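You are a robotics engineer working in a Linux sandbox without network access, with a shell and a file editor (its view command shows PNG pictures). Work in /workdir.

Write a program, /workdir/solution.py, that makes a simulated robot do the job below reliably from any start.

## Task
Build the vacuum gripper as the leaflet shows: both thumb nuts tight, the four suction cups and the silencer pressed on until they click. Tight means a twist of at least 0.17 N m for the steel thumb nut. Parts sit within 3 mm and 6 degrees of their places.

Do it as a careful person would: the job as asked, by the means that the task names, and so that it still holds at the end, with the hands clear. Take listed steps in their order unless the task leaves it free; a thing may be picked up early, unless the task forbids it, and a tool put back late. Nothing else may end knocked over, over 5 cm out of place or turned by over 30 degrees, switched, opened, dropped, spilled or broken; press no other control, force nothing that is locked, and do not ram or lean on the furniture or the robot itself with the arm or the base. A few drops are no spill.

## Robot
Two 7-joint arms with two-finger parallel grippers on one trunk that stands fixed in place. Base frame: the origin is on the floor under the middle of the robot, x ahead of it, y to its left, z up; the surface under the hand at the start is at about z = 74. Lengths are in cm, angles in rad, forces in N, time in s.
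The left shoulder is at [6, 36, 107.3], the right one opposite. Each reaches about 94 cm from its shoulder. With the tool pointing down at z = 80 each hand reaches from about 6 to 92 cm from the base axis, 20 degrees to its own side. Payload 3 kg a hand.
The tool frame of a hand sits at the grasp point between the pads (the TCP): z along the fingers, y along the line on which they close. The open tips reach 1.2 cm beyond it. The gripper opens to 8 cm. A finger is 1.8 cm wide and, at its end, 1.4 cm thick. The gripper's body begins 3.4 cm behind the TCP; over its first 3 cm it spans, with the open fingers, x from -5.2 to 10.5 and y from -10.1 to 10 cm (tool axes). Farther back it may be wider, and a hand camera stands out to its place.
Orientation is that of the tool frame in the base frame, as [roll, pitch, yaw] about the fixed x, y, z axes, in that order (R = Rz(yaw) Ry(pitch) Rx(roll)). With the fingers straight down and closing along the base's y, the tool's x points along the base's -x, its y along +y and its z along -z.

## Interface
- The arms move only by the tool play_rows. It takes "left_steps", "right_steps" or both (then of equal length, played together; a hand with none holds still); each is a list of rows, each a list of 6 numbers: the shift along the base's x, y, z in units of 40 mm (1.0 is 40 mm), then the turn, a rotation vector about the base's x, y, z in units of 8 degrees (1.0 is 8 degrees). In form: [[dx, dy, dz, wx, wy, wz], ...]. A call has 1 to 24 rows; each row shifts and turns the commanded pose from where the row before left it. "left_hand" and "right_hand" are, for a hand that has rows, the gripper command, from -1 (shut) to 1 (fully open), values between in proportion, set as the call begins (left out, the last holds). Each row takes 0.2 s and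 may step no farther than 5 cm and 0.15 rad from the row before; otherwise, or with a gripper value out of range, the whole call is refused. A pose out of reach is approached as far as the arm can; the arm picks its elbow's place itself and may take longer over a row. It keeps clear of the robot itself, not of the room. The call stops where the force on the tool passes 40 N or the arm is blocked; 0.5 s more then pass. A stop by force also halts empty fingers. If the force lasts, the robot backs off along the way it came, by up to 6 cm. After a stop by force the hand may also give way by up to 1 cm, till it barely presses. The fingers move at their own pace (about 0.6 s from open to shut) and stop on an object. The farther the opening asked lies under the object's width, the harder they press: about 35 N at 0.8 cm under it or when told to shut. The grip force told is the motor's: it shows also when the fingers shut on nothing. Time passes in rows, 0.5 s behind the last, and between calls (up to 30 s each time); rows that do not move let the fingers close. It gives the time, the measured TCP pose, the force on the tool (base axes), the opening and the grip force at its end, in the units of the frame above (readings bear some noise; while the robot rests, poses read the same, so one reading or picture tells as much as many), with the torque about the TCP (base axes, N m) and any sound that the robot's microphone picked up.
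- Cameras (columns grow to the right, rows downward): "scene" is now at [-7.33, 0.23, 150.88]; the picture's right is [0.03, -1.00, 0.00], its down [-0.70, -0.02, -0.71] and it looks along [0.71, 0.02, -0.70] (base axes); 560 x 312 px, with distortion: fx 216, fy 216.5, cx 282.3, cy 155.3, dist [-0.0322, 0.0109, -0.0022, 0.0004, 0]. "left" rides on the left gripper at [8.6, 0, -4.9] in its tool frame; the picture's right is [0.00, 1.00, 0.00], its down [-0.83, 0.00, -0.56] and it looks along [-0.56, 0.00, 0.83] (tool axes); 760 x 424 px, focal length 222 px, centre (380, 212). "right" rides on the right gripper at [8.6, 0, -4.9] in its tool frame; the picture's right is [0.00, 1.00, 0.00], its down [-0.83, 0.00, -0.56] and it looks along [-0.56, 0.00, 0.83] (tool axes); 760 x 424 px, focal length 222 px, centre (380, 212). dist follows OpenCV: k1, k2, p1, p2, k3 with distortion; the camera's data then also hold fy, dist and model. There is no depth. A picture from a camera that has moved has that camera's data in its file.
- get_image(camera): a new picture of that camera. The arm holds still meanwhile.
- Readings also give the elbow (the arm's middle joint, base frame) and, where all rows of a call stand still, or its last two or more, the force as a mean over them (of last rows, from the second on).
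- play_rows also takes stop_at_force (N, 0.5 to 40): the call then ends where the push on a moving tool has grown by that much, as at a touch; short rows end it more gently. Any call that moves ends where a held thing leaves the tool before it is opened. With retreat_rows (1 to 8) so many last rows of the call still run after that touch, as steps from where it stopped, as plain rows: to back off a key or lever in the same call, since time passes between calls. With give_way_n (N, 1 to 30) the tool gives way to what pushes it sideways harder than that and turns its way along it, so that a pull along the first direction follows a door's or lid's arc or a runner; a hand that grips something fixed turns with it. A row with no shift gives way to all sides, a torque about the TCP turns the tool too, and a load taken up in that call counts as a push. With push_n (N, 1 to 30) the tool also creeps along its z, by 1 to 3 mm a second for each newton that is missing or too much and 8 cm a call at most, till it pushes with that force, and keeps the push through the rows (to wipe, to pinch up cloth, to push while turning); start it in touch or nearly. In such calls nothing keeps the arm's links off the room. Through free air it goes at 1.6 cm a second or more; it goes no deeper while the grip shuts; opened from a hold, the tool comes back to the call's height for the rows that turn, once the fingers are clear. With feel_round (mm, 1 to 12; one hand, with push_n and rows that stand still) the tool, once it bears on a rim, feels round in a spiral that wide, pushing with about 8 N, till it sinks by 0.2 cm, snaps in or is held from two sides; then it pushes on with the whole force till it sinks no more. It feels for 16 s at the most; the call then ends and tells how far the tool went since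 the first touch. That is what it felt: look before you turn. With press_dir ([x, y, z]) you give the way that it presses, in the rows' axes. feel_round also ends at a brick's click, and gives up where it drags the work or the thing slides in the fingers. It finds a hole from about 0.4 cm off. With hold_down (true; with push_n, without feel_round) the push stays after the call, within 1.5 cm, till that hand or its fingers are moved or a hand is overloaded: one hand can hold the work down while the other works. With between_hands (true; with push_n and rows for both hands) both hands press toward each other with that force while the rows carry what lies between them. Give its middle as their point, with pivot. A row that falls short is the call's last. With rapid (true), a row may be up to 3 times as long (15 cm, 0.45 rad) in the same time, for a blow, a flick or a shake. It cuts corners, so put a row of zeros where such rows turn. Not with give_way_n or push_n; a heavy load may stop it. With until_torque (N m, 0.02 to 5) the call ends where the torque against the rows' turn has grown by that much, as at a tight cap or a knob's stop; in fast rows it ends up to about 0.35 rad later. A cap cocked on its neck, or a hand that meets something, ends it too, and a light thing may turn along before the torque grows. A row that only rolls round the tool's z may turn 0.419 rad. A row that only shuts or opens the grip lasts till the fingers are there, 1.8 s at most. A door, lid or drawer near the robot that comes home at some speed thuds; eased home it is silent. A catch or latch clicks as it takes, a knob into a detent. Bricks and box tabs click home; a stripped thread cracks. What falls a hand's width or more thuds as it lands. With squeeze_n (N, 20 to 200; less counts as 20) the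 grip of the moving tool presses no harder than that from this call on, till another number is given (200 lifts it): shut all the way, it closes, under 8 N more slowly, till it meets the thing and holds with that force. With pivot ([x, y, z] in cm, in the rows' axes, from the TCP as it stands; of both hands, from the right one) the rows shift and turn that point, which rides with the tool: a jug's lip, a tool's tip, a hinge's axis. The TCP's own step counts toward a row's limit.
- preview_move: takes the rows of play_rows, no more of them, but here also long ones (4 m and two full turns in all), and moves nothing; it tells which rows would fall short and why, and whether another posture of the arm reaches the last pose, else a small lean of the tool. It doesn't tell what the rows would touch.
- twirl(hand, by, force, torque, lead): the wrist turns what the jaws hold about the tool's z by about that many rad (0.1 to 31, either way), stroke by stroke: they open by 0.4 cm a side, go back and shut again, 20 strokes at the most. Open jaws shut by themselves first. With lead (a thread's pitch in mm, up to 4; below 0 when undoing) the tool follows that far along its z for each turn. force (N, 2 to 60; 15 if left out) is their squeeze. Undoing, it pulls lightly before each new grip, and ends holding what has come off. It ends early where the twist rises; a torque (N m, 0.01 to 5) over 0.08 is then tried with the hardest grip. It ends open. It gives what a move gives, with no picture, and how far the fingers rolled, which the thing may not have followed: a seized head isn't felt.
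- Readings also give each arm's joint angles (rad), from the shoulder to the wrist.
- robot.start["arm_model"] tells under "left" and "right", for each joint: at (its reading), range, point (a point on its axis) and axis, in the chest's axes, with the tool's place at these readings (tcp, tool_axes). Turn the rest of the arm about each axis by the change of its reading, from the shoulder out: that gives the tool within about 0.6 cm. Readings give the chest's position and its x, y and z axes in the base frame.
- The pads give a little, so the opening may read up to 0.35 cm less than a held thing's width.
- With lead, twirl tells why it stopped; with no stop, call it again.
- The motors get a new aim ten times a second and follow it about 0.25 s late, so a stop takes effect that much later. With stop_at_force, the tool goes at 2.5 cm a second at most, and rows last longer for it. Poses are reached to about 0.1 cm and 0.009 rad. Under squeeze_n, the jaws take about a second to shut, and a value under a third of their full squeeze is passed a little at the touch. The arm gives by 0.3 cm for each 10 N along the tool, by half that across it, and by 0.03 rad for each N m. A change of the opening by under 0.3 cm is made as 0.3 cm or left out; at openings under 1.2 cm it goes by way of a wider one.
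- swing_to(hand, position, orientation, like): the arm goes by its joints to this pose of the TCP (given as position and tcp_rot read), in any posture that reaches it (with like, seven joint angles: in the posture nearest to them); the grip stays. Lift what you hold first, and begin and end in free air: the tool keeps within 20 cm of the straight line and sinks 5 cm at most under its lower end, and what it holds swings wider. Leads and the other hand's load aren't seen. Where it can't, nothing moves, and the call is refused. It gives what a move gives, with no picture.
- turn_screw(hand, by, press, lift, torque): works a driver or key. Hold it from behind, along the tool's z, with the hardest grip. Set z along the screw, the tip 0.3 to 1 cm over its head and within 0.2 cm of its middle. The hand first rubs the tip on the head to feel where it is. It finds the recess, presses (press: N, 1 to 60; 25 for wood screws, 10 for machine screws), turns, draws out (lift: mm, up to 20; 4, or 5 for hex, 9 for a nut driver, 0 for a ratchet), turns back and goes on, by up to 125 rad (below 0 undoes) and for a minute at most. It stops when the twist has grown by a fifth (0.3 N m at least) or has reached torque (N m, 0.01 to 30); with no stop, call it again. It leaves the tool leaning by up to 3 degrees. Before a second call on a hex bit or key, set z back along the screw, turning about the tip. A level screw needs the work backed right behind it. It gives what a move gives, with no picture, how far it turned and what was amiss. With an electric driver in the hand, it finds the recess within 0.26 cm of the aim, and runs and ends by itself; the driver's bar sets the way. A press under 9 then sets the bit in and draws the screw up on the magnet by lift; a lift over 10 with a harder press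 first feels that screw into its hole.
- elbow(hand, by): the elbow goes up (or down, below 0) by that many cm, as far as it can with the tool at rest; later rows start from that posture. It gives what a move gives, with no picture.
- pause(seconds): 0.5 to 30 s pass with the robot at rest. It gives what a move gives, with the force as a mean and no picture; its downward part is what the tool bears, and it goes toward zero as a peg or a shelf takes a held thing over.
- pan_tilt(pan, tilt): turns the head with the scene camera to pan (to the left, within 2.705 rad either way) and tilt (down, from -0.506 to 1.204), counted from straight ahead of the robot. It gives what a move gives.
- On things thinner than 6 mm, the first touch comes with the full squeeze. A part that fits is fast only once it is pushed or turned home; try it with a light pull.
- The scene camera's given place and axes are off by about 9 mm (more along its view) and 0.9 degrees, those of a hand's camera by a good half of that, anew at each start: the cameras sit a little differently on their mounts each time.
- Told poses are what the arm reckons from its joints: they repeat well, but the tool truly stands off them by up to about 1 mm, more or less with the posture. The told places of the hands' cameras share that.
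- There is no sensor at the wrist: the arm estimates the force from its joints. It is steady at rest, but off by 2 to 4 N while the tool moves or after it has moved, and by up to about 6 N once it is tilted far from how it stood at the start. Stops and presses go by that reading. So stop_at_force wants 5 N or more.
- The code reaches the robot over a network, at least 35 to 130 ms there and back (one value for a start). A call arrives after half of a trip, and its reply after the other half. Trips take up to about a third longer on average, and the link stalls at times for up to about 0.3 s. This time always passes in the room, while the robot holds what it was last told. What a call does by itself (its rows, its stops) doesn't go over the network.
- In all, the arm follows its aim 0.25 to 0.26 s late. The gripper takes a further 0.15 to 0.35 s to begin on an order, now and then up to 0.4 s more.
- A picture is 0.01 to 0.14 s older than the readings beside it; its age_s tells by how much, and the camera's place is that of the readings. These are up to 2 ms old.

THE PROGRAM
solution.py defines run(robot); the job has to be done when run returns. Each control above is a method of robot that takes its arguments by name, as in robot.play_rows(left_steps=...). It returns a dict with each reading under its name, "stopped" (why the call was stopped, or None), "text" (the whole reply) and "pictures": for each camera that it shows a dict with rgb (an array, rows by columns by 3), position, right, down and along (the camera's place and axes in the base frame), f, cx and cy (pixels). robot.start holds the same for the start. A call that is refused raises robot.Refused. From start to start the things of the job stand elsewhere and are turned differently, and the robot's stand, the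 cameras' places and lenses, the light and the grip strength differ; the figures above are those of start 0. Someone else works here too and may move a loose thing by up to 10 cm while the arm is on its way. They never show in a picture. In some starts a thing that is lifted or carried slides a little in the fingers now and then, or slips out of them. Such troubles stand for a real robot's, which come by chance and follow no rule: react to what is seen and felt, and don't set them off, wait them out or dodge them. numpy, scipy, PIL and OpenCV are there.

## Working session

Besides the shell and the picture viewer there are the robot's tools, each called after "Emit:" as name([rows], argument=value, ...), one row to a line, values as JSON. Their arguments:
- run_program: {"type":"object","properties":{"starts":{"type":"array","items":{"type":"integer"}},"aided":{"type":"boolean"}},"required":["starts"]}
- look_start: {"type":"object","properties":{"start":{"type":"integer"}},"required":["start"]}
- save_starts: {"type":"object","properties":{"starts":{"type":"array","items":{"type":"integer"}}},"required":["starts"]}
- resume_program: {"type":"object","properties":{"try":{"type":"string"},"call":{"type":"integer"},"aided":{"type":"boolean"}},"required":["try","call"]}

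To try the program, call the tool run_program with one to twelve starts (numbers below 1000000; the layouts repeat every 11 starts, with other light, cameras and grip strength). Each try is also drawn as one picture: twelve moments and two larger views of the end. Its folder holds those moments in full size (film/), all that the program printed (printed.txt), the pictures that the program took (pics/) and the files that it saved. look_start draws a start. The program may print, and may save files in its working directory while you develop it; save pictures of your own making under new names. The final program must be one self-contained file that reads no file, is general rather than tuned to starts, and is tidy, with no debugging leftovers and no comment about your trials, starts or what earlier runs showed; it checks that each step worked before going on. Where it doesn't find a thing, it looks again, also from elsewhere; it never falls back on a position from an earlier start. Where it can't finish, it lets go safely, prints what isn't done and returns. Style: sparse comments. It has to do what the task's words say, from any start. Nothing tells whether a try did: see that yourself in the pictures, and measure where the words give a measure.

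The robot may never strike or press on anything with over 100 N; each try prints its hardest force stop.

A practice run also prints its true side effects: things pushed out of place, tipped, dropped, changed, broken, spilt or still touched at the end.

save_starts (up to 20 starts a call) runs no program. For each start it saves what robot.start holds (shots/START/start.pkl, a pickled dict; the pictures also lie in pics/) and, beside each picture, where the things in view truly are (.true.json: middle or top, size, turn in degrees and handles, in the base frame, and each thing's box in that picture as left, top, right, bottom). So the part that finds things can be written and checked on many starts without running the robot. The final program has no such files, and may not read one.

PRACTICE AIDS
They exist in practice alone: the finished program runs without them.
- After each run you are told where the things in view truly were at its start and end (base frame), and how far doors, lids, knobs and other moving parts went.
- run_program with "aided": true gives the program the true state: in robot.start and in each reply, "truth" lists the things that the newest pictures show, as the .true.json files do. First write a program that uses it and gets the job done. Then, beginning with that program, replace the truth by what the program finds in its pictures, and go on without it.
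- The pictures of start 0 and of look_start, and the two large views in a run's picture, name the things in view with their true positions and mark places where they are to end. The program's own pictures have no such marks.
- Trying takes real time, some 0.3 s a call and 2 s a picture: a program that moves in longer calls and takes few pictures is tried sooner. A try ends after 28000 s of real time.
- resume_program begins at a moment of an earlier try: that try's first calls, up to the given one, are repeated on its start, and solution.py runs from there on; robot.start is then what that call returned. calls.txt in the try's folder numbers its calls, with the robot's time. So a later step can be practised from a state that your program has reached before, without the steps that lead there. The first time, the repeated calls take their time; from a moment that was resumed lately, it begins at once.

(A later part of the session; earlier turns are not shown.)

```bash
cd /workdir/dev; cat p3_vision.py
```

```text
# ---------------------------------------------------------------- pictures

CONTRAST = {"stem": (-0.65, 0.35, 0.55), "cup": (-0.7, 0.5, 0.2), "silencer": (-0.6, 1.4, -0.8), "bar": (0, 1, 0)}
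MOUNT_SPREAD = np.array([0.35, 0.35, 0.6] + [0.008] * 3)
FLAT = (0.5, 0.5, 0, 0, 0, 0.2)
LOOSE = (0.4, 0.4, 0.3, 0.15, 0.15, 0.2)
SEATED = (0.06, 0.06, 0.4, 0.02, 0.02, 0.01)


class Camera:
    """What is learnt about a hand camera: its mounting error and the table's colour in it."""

    def __init__(self):
        self.error, self.table = np.zeros(6), None


class View:
    def __init__(self, picture, camera, hand, opening):
        self.camera, self.hand, self.fingers = camera, hand, hand_boxes(opening)[:6]
        self.told = pose(np.column_stack([picture[k] for k in ("right", "down", "along")]), picture["position"])
        self.f, self.centre = picture["f"], np.array([picture["cx"], picture["cy"]]) - 0.5
        self.image = cv2.GaussianBlur(picture["rgb"].astype(np.float32), (0, 0), 0.5)
        self.masks = self.classify()

    @property
    def T(self):
        return self.told @ pose(rot(self.camera.error[3:]), self.camera.error[:3])

    def project(self, points):
        c = apply(inv(self.T), points)
        return self.f * c[..., :2] / np.maximum(c[..., 2:], 0.5) + self.centre, c

    def back_project(self, pixels, z):
        T = self.T
        rays = np.c_[(pixels - self.centre) / self.f, np.ones(len(pixels))] @ T[:3, :3].T
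        return T[:3, 3] + rays * ((z - T[2, 3]) / np.minimum(rays[:, 2], -1e-3))[:, None]

    def sample(self, image, pixels):
        """Values at the nearest pixels; 0 outside the picture."""
        x, y = (np.clip(pixels[..., k] + 0.5, 0, image.shape[1 - k] - 1).astype(int) for k in (0, 1))
        return image[y, x] * self.usable[y, x]

    def classify(self):
        usable = np.zeros(self.image.shape[:2], np.uint8)
        usable[3:-3, 3:-3] = 1
        for box in self.fingers:
            corners = grid(*zip(box[:3] - [0.3, 0.3, 1.5], box[3:] + [0.6, 0.3, 0.3])).reshape(-1, 3)
            cv2.fillConvexPoly(usable, cv2.convexHull(self.project(apply(self.hand, corners))[0].astype(np.int32)), 0)
        usable[-12:] = 0
        self.usable = usable > 0
        log = np.log(cv2.GaussianBlur(self.image, (0, 0), 0.6) + 6)
        log[..., [0, 2]] -= log[..., 1:2]
        if self.camera.table is None:
            pixels = self.project(grid(np.arange(58, 92), np.arange(-40, 40), [TABLE]).reshape(-1, 3))[0]
            self.camera.table = np.median(log[tuple(pixels[self.sample(usable, pixels) > 0].astype(int).T[::-1])], 0)
        red, light, blue = np.moveaxis(log - self.camera.table, -1, 0)
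        other = (red + blue > 0.17) | (abs(red - blue) > 0.17) | (light < -1.2)
        striped = cv2.dilate(((blue - red > 0.2) & (blue > 0.25)).astype(np.uint8), np.ones((13, 13))) > 0
        slope = np.sqrt(sum((cv2.Sobel(self.image, -1, *d) ** 2).sum(2) for d in ((1, 0), (0, 1))))
        edges = cv2.dilate(np.clip(slope * np.exp(4.8 - self.camera.table[1]) / 80 - 0.35, 0, 1), np.ones((3, 3)))
        return {"any": other, "nut": edges, "cup": red > 0.5, "stem": (blue < -0.2) & (red < 0.5) & (red - blue > 0.3) & (light < 0.05),
                "silencer": striped & (blue > 0.1), "bar": other & (light < -0.3) & (abs(red - blue) < 0.2)}

    def outline(self, thing, others):
        """The visible edge samples of a thing: points, pixels, outward normals, weights, crease flags."""
        R, eye, rows = thing.T[:3, :3], self.T[:3, 3], thing.shape.edges
        points = apply(thing.T, rows[:, :3])
        sight = unit(eye - points)
        front1, front2 = (((rows[:, k:k + 3] @ R.T) * sight).sum(1) > 0 for k in (6, 9))
        crease = rows[:, 12] > 0
        pixels, c = self.project(points)
        size = self.image.shape[1::-1]
        seen = np.where(crease, front1, front1 != front2) & (c[:, 2] > 3) & \
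            ((pixels > 8) & (pixels < np.array(size) - 14)).all(1)
        rows, points, sight, pixels, crease = rows[seen], points[seen], sight[seen], pixels[seen], crease[seen]
        out = unit(rows[:, 6:9] + rows[:, 9:12]) @ R.T
        ray = points[:, None] + sight[:, None] * np.arange(0.3, 12, 0.3)[:, None]
        seen = box_distance(self.fingers, apply(inv(self.hand), ray)).min(1, initial=9) > 0.2
        for other in others:
            if other is not thing and np.linalg.norm(other.middle - thing.middle) < 8 + other.shape.radius + thing.shape.radius:
                seen &= other.distance(ray).min(1, initial=9) > 0.08
        if len(thing.shape.profile):
            side = unit(out - sight * (out * sight).sum(1, keepdims=True))
            ray = (points + 0.07 * side)[:, None] + sight[:, None] * np.arange(-4, 4, 0.15)[:, None]
            seen &= crease | (thing.distance(ray).min(1, initial=9) > 0)
        step = self.project(points + rows[:, 3:6] @ R.T)[0] - pixels
        normal = unit(step[:, ::-1] * [1, -1])
        across = np.cross(rows[:, 3:6] @ R.T, sight)
        across *= np.sign((across * out).sum(1))[:, None]
        normal *= np.where(((self.project(points + 0.05 * unit(across))[0] - pixels) * normal).sum(1) < 0, -1, 1)[:, None]
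        weight = np.minimum(np.linalg.norm(step, axis=1) / 4, 1)
        return [a[seen] for a in (points, pixels, normal, weight, crease)]

    def edge_offsets(self, kind, pixels, normals, crease, reach):
        """How far along the normals the picture's edges lie, and how clear they are."""
        t = np.arange(-reach - 1, reach + 1.01, 0.25)
        at = (pixels[:, None] + t[:, None] * normals[:, None]).astype(np.float32)
        profile = cv2.remap(self.image, at[..., 0], at[..., 1], cv2.INTER_CUBIC)
        slope, t = (profile[:, 6:] - profile[:, :-6]) * np.exp(4.8 - self.camera.table[1]), t[3:-3]
        strength = np.linalg.norm(slope, axis=2)
        if kind in CONTRAST:
            strength = np.where(crease[:, None], strength, np.maximum(slope @ CONTRAST[kind], 0))
        n, j = np.arange(len(pixels)), (strength * np.exp(-0.5 * (t / reach) ** 2)).argmax(1)
        for _ in range(3):
            j = np.clip(j, 1, len(t) - 2)
            j = j + (strength[n, j + 1] > strength[n, j]) - 1 * (strength[n, j - 1] > strength[n, j])
        inside = (j > 0) & (j < len(t) - 1)
        j = np.clip(j, 1, len(t) - 2)
        a, b, c = (strength[n, j + d] for d in (-1, 0, 1))
        offset = t[j] + 0.25 * np.clip(0.5 * (a - c) / np.minimum(a - 2 * b + c, -1e-3), -1, 1)
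        return offset, inside * np.clip((b - 3) / 10, 0, 1)


def fit(views, spreads, others=(), reaches=(5, 4, 3, 2, 2), calibrate=False, axes=np.eye(3)):
    """Moves things till their outlines lie on the pictures' edges; spreads gives each one's freedom."""
    things = list(spreads)
    cameras = list({id(v.camera): v.camera for v in views}.values()) if calibrate else []
    others = [piece for t in others if t not in spreads for piece in t.pieces()]
    size = 6 * (len(things) + len(cameras))
    blocks = [slice(k, k + 6) for k in range(0, size, 6)]
    moved = np.concatenate([np.zeros(6 * len(things))] + [camera.error for camera in cameras])
    prior = np.diag(np.maximum(np.concatenate([*spreads.values()] + [MOUNT_SPREAD] * len(cameras)), 1e-5) ** -2.0)
    for reach in reaches:
        H, g, pieces = prior.copy(), prior @ moved, [thing.pieces() for thing in things]
        everything = sum(pieces, others)
        for k, thing in enumerate(things):
            good = total = 0.0
            for view, piece in itertools.product(views, pieces[k]):
                T = view.T
                if np.linalg.norm(thing.middle - T[:3, 3]) > (36 if calibrate else 60):
                    continue
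                points, pixels, normals, weight, crease = view.outline(piece, everything)
                if len(points) < 6:
                    continue
                offset, clear = view.edge_offsets(piece.kind, pixels, normals, crease, reach)
                weight = weight * (1 if piece.kind == thing.kind else 0.4)
                good, total = good + (weight * clear) @ (abs(offset) < 1.1), total + weight.sum()
                c = view.project(points)[1]
                pull = np.c_[normals, -(normals * c[:, :2]).sum(1) / c[:, 2]] * view.f / c[:, 2:]
                world = pull @ T[:3, :3].T
                J, index = np.c_[world @ axes, np.cross(points - thing.middle, world) @ axes], np.r_[blocks[k]]
                if calibrate:
                    J = np.c_[J, -pull, -np.cross(c, pull)]
                    index = np.r_[index, blocks[len(things) + cameras.index(view.camera)]]
                w = weight * clear / (1 + (2.5 * offset / reach) ** 2) ** 2
                w *= min(1.0, 60 / max(w.sum(), 1))
                H[np.ix_(index, index)] += (J.T * w) @ J
                g[index] -= (J.T * w) @ offset
            thing.support = good / (total + 3)
        step = np.linalg.solve(H, -g)
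        moved += step
        for thing, block in zip(things, blocks):
            thing.T = shifted(turned(thing.T, axes @ step[block][3:], thing.middle), axes @ step[block][:3])
        for camera, block in zip(cameras, blocks[len(things):]):
            camera.error += step[block]


def align_cameras(views):
    """First guess of the mounting errors: coloured parts must lie in the same place in all views."""
    cameras = list({id(v.camera): v.camera for v in views}.values())
    blobs = []
    for view in views:
        found = []
        for label, (kind, height) in enumerate((("cup", 1.25), ("stem", 1.6), ("silencer", 0.75))):
            _, _, stats, centres = cv2.connectedComponentsWithStats(view.masks[kind].astype(np.uint8))
            for (x, y, w, h, area), pixel in zip(stats[1:], centres[1:]):
                p = view.back_project(pixel[None], TABLE + height)[0]
                far = np.linalg.norm(p - view.T[:3, 3])
                window = np.s_[max(y - 4, 0):y + h + 4, max(x - 4, 0):x + w + 4]
                alone = view.usable[window].all() and view.masks["any"][window].mean() < 0.75
                if alone and far < 42 and 1.0 < area * (far / view.f) ** 2 < 30:
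                    found.append((*pixel, TABLE + height, label))
        blobs.append(np.array(found).reshape(-1, 4))
    label = np.concatenate([b[:, 3] for b in blobs])
    source = np.concatenate([np.full(len(b), k) for k, b in enumerate(blobs)])

    def places(x):
        for camera, error in zip(cameras, x.reshape(-1, 6)):
            camera.error = error * MOUNT_SPREAD
        return np.vstack([v.back_project(b[:, :2], b[:, 2])[:, :2] for v, b in zip(views, blobs)])

    x = np.zeros(6 * len(cameras))
    for spread in (1.0, 0.6, 0.3):
        p = places(x)
        near = np.linalg.norm(p[:, None] - p, axis=2) < 2.5 * spread
        i, j = np.nonzero(near & (label[:, None] == label) & (source[:, None] < source))
        x = least_squares(lambda x: np.r_[np.subtract(*places(x)[[i, j]]).ravel() * 2 / spread, x], x,
                          loss="cauchy", max_nfev=15).x
    places(x)


def evidence(views, kinds, points):
    """For each kind, the share of the views in which the points look like it, and how well they are seen."""
    total, sums = 1e-9, [0.0] * len(kinds)
    for view in views:
        pixels, c = view.project(points)
        w = view.sample(view.usable, pixels) * (c[..., 2] > 3) * (20 / np.maximum(np.linalg.norm(c, axis=-1), 20)) ** 2
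        total = total + w
        sums = [s + w * view.sample(view.masks[kind], pixels) for s, kind in zip(sums, kinds)]
    return [np.where(total > 0.15, s / total, np.nan).astype(np.float32) for s in sums] + [total]
```

```bash
cd /workdir/dev; cat p4_find.py
```

```text
# ---------------------------------------------------------------- finding things

CELL = 0.4
CELLS = grid(np.arange(48, 108, CELL), np.arange(-68, 68, CELL), [TABLE])[:, :, 0]
VOXEL, ROOM, ROOM_SIZE = 0.25, np.array([52, -62, TABLE]), np.array([192, 496, 30])
STEPS = [("stem", [pose(p=(x, y, 1.0)) for x, y in SOCKETS]), ("bar", [pose(p=(x, y, DECK)) for x, y in STUDS]),
         ("nut", [pose(p=(x, y, DECK + 1)) for x, y in STUDS]), ("cup", [pose(p=(x, y, 4.4)) for x, y in SOCKETS]),
         ("silencer", [pose(p=(*PORT, DECK - 1.2))])]
# How far above its seat a part stops sliding and has to be screwed or pressed.
CATCH = {"stem": 0.0, "bar": 0.0, "nut": 0.6, "cup": 0.15, "silencer": 0.45}
IN_REACH = np.hypot(CELLS[..., 0] - 6, abs(CELLS[..., 1]) - 36) < 95


def voxel_index(points):
    return tuple(np.moveaxis(np.clip(np.rint((points - ROOM) / VOXEL).astype(int), 0, ROOM_SIZE - 1), -1, 0))


def cell_index(points):
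    index = np.rint((points[..., :2] - CELLS[0, 0, :2]) / CELL).astype(int)
    return tuple(np.clip(index[..., k], 0, CELLS.shape[k] - 1) for k in (0, 1))


def distance_map(points):
    free = np.ones(CELLS.shape[:2], bool)
    free[cell_index(points)] = False
    return ndimage.distance_transform_edt(free) * CELL


def table_top(views):
    """Map of the table's top; the views then ignore whatever lies beyond it."""
    labels, _ = ndimage.label(ndimage.binary_opening(evidence(views, ["any"], CELLS)[0] < 0.35, np.ones((5, 5))))
    bare = labels == np.bincount(labels[labels > 0]).argmax()
    top = cv2.fillConvexPoly(np.zeros(bare.shape, np.uint8), cv2.convexHull(np.argwhere(bare)[:, ::-1]), 1) > 0
    for view in views:
        pixels = grid(*(np.arange(n) for n in view.usable.shape))[..., ::-1].reshape(-1, 2)
        view.usable = view.usable & top[cell_index(view.back_project(pixels, TABLE))].reshape(view.usable.shape)
    return top


def rest_poses(kind):
    """The ways in which a turned part can lie on a level top, with its middle over the origin."""
    shape = SHAPES[kind]
    slant = {"cup": 1.36, "stem": 1.645}.get(kind, np.pi / 2)
    turns = [np.eye(3), rot(X * np.pi)] + [rot(Z * a) @ rot(Y * slant) for a in ROUND]
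    rim = np.vstack([r * radial(ROUND) + z * Z for r, z in shape.profile])
    return [pose(R, [*-(R @ shape.middle)[:2], -(rim @ R[2]).min()]) for R in turns]


def settle(thing):
    """Puts a part that is nearly at rest on the table exactly so."""
    lathe = len(thing.shape.profile) > 0
    for rest in rest_poses(thing.kind)[:3] if lathe else [np.eye(4)]:
        heading = thing.T[:3, 2 if lathe else 0]
        T = pose(rot(Z * np.arctan2(heading[1], heading[0])), [*thing.middle[:2], TABLE]) @ rest
        if T[:3, 2] @ thing.T[:3, 2] > np.cos(0.2) and abs(apply(T, thing.shape.middle)[2] - thing.middle[2]) < 0.4:
            thing.T = T


def refit(views, thing, others, slack=0.4, starts=()):
    """Fits a resting thing, if need be from starts to either side, and keeps the best match."""
    others, tries = [t for t in others if t is not thing], []
    along = unit(thing.T[:3, 0 if thing.upright else 2] * [1, 1, 0] + 1e-3 * X)
    sides = (0 * along, along, -along, np.cross(Z, along), np.cross(along, Z))
    for T in starts or [shifted(thing.T, slack * d) for d in sides]:
        tries.append(thing.at(T))
        fit(views, {tries[-1]: FLAT}, others, reaches=(5, 4, 3, 2, 2))
        if tries[-1].support > 0.8:
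            break
    best = max(tries, key=lambda t: t.support)
    thing.T, thing.support = best.T, best.support


def nearest_views(views, point):
    return sorted(views, key=lambda view: -evidence([view], [], point)[0])[:6]


def find_flat(views, kind, count, known, slots=()):
    """Places where the top face of a manifold, bar or nut stands out against the table."""
    shape, height = SHAPES[kind], {"manifold": DECK, "bar": 1.0, "nut": 1.4}[kind]
    kinds = ["any", "bar", "cup", "stem", "silencer"]
    solid, dark, *colours, _ = (np.nan_to_num(e) for e in evidence(views, kinds, CELLS + height * Z))
    inner = {"manifold": solid ** 2, "bar": solid * (solid + dark) / 2, "nut": solid ** 2 - 2 * sum(colours)}[kind]
    outer = solid ** 2
    if known:
        gap = distance_map(np.vstack([thing.cloud for thing in known]))
        inner, outer = np.where(gap < 0.1, 0, inner), np.where(gap < 0.5, 0.3, outer)
    n = int((np.hypot(*np.maximum(shape.high, -shape.low)[:2]) + 1.2) / CELL)
    patch = grid(*[CELL * np.arange(-n, n + 1)] * 2, [0.5])[:, :, 0]
    best, heading = np.full(solid.shape, -1.0), np.zeros(solid.shape)
    for angle in np.arange(0, {"manifold": 2 * np.pi, "bar": np.pi, "nut": 0.01}[kind], np.radians(5)):
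        d = shape.distance(patch @ rot(Z * angle))
        face, ring = d < -0.15, (d > 0.2) & (d < 0.8)
        score = cv2.filter2D(inner.astype(np.float32), -1, face / face.sum()) - \
            cv2.filter2D(outer.astype(np.float32), -1, ring / ring.sum())
        heading[score > best] = angle
        best = np.maximum(best, score)
    best, found = best * IN_REACH, []
    while len(found) < count + 3 and best.max() > 0.3 and sum(t.support + t.score > 1.35 for t in found) < count:
        k = np.unravel_index(best.argmax(), best.shape)
        thing = Thing(kind, pose(rot(Z * heading[k]), CELLS[k]), slots=slots)
        thing.score = best[k]
        best[thing.distance(CELLS + 0.5 * Z) < (4.0 if kind == "manifold" else 1.0)] = -1
        refit(nearest_views(views, thing.middle), thing, known + found, 0.5)
        found.append(thing)
    return best_of(found, count)


def identify(views, kind, spot, known):
    """The pose that best explains a coloured part near a spot: on the table or else on top of something."""
    shape, spacing, low = SHAPES[kind], 0.2, spot - [4.6, 4.6, 0.8]
    block = np.nan_to_num(evidence(views, [kind], low + grid(*(spacing * np.arange(n) for n in (47, 47, 40))))[0])
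    core, shell = shape.layer(-9, -0.12, 0.3), shape.layer(0.15, 0.5, 0.4)
    tried = []
    for level in (0.0, 1.8, 0.9):
        places = spot + grid(*[np.arange(-1.6, 1.7, spacing)] * 2, [level]).reshape(-1, 3)
        options = []
        for T in rest_poses(kind):
            inside, around = (block[tuple(np.rint((places[:, None] + apply(T, p) - low) / spacing).astype(int).T)].mean(0)
                              for p in (core, shell))
            score = inside - 0.5 * around
            options.append(Thing(kind, shifted(T, places[score.argmax()])))
            options[-1].score = score.max() - 0.15 * (level > 0)
        lying = np.argmax([t.score for t in options[2:]])
        for k in [0, 1] + [2 + (lying + d) % len(ROUND) for d in (0, 16, 2, 18, -2, 14, 8, 24)]:
            if options[k].score > max(t.score for t in options) - 0.25:
                fit(views, {options[k]: LOOSE if level else FLAT}, known, reaches=(5, 4, 3, 2))
                tried.append(options[k])
                if options[k].support > 0.82:
                    return options[k]
        best = max(tried, key=lambda t: t.support + t.score)
        refit(views, best, known)
        if best.support > 0.72:
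            break
    return best


def find_coloured(views, kind, count, known):
    """Stems, cups or silencers, each with the way it lies."""
    cells, found = np.stack([CELLS + h * Z for h in (0.8, 1.7, 2.6)]), []
    heat = ndimage.uniform_filter(np.nan_to_num(evidence(views, [kind], cells)[0]), (1, 2, 2))
    heat = IN_REACH * (heat - 0.8 * ndimage.uniform_filter(heat, (1, 15, 15)))
    for thing in known:
        if thing.kind == kind:
            heat[thing.distance(cells) < 1.2] = 0
    for _ in range(count + 5):
        if heat.max() < 0.25 or sum(t.support > 0.72 for t in found) >= count:
            break
        spot = cells[np.unravel_index(heat.argmax(), heat.shape)] * [1, 1, 0] + TABLE * Z
        thing = identify(nearest_views(views, spot + Z), kind, spot, known + found)
        heat[(thing.distance(cells) < 0.9) | (np.linalg.norm((cells - spot)[..., :2], axis=-1) < 1.1)] = 0
        if thing.support > 0.45 and all(np.linalg.norm(t.middle - thing.middle) > 1.0 for t in found):
            settle(thing)
            found.append(thing)
    return best_of(found, count)


def unexplained(views, kind, known):
    """How much the room over the table looks like a kind of part, leaving out what the known things show."""
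    masked = [copy.copy(view) for view in views]
    for view in masked:
        usable = view.usable.astype(np.uint8)
        for thing in known:
            pixels, c = view.project(thing.cloud)
            if (thing.kind == kind or len(thing.shape.profile)) and c[:, 2].min() > 3:
                cv2.fillConvexPoly(usable, cv2.convexHull(np.rint(pixels).astype(np.int32)), 0)
        view.usable = cv2.erode(usable, np.ones((5, 5))) > 0
    block = np.zeros(ROOM_SIZE, np.float32)
    plane = ROOM + VOXEL * grid(*map(np.arange, ROOM_SIZE[:2]), [0])[:, :, 0]
    for k in range(1, ROOM_SIZE[2] - 1):
        share, seen = evidence(masked, [kind], plane + k * VOXEL * Z)
        block[1:-1, 1:-1, k] = (np.nan_to_num(share) * seen / (seen + 0.5) * IN_REACH[cell_index(plane)])[1:-1, 1:-1]
    for thing in known:
        block[voxel_index(apply(thing.T, thing.shape.layer(-9, 0.15, 0.2)))] = 0
    return block


def likely_poses(block, kind):
    """Poses at any height and tilt that agree with a part's colour or, for the shiny nut, with its rims."""
    shape, random = SHAPES[kind], np.random.default_rng(0)
    if kind == "nut":
        plus, minus = (np.vstack([r * radial(ROUND) + z * Z for r in rs for z in (0, 1.4)]) for rs in ([1.25], [0.8, 1.7]))
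    else:
        plus, minus = shape.layer(-9, -0.12, 0.3), shape.layer(0.2, 0.5, 0.4)
    plus, minus = (random.permutation(p)[:64] - shape.middle for p in (plus, minus))

    def scores(R, centres):
        inside, around = (block[voxel_index(centres[..., None, :] + p @ R.swapaxes(-1, -2))].mean(-1) for p in (plus, minus))
        return inside - 0.5 * around

    seeds, best = ROOM + VOXEL * np.argwhere(block >= 0.65 * block.max()), []
    for _ in range(40):
        R = Rotation.from_quat(random.normal(size=(8000, 4))).as_matrix()
        centres = random.choice(seeds, len(R)) - (R @ random.choice(plus, len(R))[..., None])[..., 0]
        best += [(R[k], centres[k]) for k in np.argsort(-scores(R, centres))[:8]]
    R, centres = map(np.array, zip(*best))
    half = (shape.high - shape.low) / 2
    for step in 0.35 * 0.8 ** np.arange(9):
        noise = step * random.normal(size=(2, len(R), 30, 3)) * (np.arange(30) > 0)[:, None]
        turns = Rotation.from_rotvec((noise[0] / np.sqrt(half @ half - half ** 2)).reshape(-1, 3)).as_matrix()
        R, centres = R[:, None] @ turns.reshape(-1, 30, 3, 3), centres[:, None] + noise[1] * half ** 0.5 @ R.swapaxes(1, 2)
        winners = np.arange(len(R)), scores(R, centres).argmax(1)
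        R, centres = R[winners], centres[winners]
    return sorted(zip(scores(R, centres), (pose(r, c - r @ shape.middle) for r, c in zip(R, centres))), key=lambda f: -f[0])


def find_astray(views, kind, known, background):
    """A part that lies on something, leans or stands on edge; or None."""
    tried, found, axis = [], [], 0 if kind == "bar" else 2
    for score, T in likely_poses(np.maximum(unexplained(views, kind, known) - background, 0), kind):
        thing = Thing(kind, T)
        if kind in ("bar", "nut") and T[2, 2] < 0:
            thing.T = turned(T, np.pi * T[:3, 0], thing.middle)
        if all(np.linalg.norm(thing.middle - middle) > 0.6 or thing.T[:3, axis] @ way < 0.85 for middle, way in tried):
            tried.append((thing.middle, thing.T[:3, axis]))
            thing.score, thing.astray = score, True
            for reaches in ((6, 5, 4), (3, 2, 2)):
                fit(nearest_views(views, thing.middle), {thing: LOOSE}, known, reaches)
            found.append(thing)
            if len(tried) == 12:
                break
    find_astray.tried = found  #dbg
    found = [t for t in found if t.support > 0.5 and t.score > 0.25 and not overlaps(t, known)]
    return max(found, key=lambda t: t.support + t.score, default=None)


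def overlaps(thing, others):
    core = apply(thing.T, thing.shape.layer(-9, -0.1, 0.3))
    return any(np.mean(other.distance(core) < 0) > 0.3 for other in others)


def best_of(things, count):
    return sorted([t for t in things if t.support + t.score > 1.0], key=lambda t: -t.support - t.score)[:count]


class Slot:
    """A place on the manifold, and the part that sits there."""

    def __init__(self, kind, place):
        self.kind, self.place = kind, place
        self.filled = self.fast = False
        self.proud = 0.0

    def part(self, manifold):
        return Thing(self.kind, shifted(manifold.T @ self.place, max(self.proud, 0) * Z))


class Bench:
    """What stands where."""

    def __init__(self):
        self.slots = [Slot(kind, place) for kind, places in STEPS for place in places]
        self.manifold, self.loose, self.carried = None, [], None
        self.fixed = self.top = None
        self.calibrated = False

    def seat(self, slot):
        return self.manifold.T @ slot.place

    def things(self):
        return [self.manifold] + self.loose

    def pieces(self, without=None):
        return [t for t in self.manifold.pieces(without) + self.loose if t is not without]

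    def obstacles(self, without=None):
        return np.vstack([self.fixed] + [t.cloud for t in self.pieces(without)])

    def next_slots(self):
        """The unfinished places of the leaflet's first unfinished step."""
        todo = [slot for slot in self.slots if not slot.fast]
        return [slot for slot in todo if slot.kind == todo[0].kind]

    def lacking(self):
        """How many parts of each kind are neither mounted nor found."""
        known = [t.kind for t in self.loose + [self.carried] if t] + [slot.kind for slot in self.slots if slot.filled]
        return {kind: len(places) - known.count(kind) for kind, places in STEPS if known.count(kind) < len(places)}

    def inspect(self, views, slot):
        """Takes back what is believed of a slot where the pictures say otherwise."""
        seat = self.seat(slot)
        if slot.kind in ("bar", "nut"):
            tries = [Thing(slot.kind, shifted(seat, h * Z)) for h in np.arange(0, CATCH[slot.kind] + 0.1, 0.3)]
            for part in tries:
                fit(views, {part: SEATED}, self.pieces(slot), reaches=(8, 6, 4, 3, 2))
            part = max(tries, key=lambda t: t.support)
            missing = part.support < 0.5 and not (slot.fast and slot.kind == "nut")
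            if part.support > 0.65 and part.T[2, 3] > seat[2, 3] + 0.25:
                slot.proud, slot.fast = part.T[2, 3] - seat[2, 3], False
            self.seen = (self.manifold.support, part.support, part.T[:3, 3] - seat[:3, 3])  #dbg
        else:
            core = apply(seat, SHAPES[slot.kind].layer(-9, -0.15, 0.3))
            share = evidence(views, [slot.kind], core[core[:, 2] > TABLE + DECK + 1.1])[0]
            missing = np.mean(np.nan_to_num(share, nan=1.0)) < 0.2
            self.seen = (self.manifold.support, np.mean(np.nan_to_num(share, nan=1.0)))  #dbg
        if missing:
            slot.filled = slot.fast = False

    def find_fallen(self, views, kind):
        """Parts that have dropped onto the places meant for them."""
        found = []
        for slot in self.next_slots():
            if slot.kind == kind and not slot.filled:
                tries = [Thing(kind, shifted(self.seat(slot), h * Z)) for h in (0.2, 0.8, 1.6, 2.5)]
                for part in tries:
                    fit(nearest_views(views, part.middle), {part: LOOSE}, self.pieces())
                found.append(max(tries, key=lambda t: t.support))
        return sorted([t for t in found if t.support > 0.62], key=lambda t: -t.support)[:self.lacking()[kind]]

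    def update(self, views):
        """Finds everything anew; returns whether all that is needed was seen."""
        if not self.calibrated:
            align_cameras(views)
        self.top = table_top(views)
        self.manifold, self.loose = next(iter(find_flat(views, "manifold", 1, [], self.slots)), None), []
        if self.manifold is None:
            return False
        clamped = any(slot.kind == "nut" and slot.fast for slot in self.slots)
        for slot in self.slots:
            if slot.filled and not (clamped and slot.kind in ("stem", "bar")):
                self.inspect(nearest_views(views, self.manifold.middle), slot)
        for least in (0.7, 0.5):
            for kind in ("bar", "stem", "nut", "cup", "silencer"):
                if kind in self.lacking():
                    finder = find_flat if kind in ("bar", "nut") else find_coloured
                    self.loose += finder(views, kind, self.lacking()[kind], self.pieces())
                    if not self.calibrated:
                        fit(views, {t: FLAT for t in self.things()}, reaches=(6, 5, 3, 2, 2), calibrate=True)
            for thing in [self.manifold] + self.loose:
                refit(nearest_views(views, thing.middle), thing, self.things())
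            self.loose = [t for t in self.loose if t.support > least]
            for kind in self.lacking() if self.calibrated else []:
                self.loose += self.find_fallen(views, kind)
            if not self.lacking():
                break
        self.calibrated = True
        self.map_fixed(views)
        return not self.lacking()

    def map_fixed(self, views):
        """Points on the holders and on the leaflet, which leans back from its foot."""
        solid = (evidence(views, ["any"], CELLS + 0.4 * Z)[0] > 0.85) & ndimage.binary_erosion(self.top, iterations=3)
        solid &= distance_map(np.vstack([t.cloud for t in self.pieces()])) > 0.7
        labels, n = ndimage.label(ndimage.binary_opening(solid, np.ones((4, 4))))
        clouds = [np.zeros((0, 3))]
        for k in range(1, n + 1):
            area = ndimage.binary_fill_holes(labels == k)
            tall = np.ptp(CELLS[area], axis=0).max() > 20 or CELLS[area][:, 0].max() > 100
            if tall:
                depth = np.maximum.accumulate(area, axis=0).cumsum(0) * CELL
                area, height = depth > 0, 2 * depth
            else:
                height = np.full(area.shape, 1.8)
            rim = area & ~ndimage.binary_erosion(area, border_value=1)
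            area[1::2] = area[:, 1::2] = False
            clouds += [CELLS[m] + f * height[m, None] * Z for m, f in ((area, 1), (rim, 1), (rim, 0.6), (rim, 0.2))]
        self.fixed = np.vstack(clouds)
```

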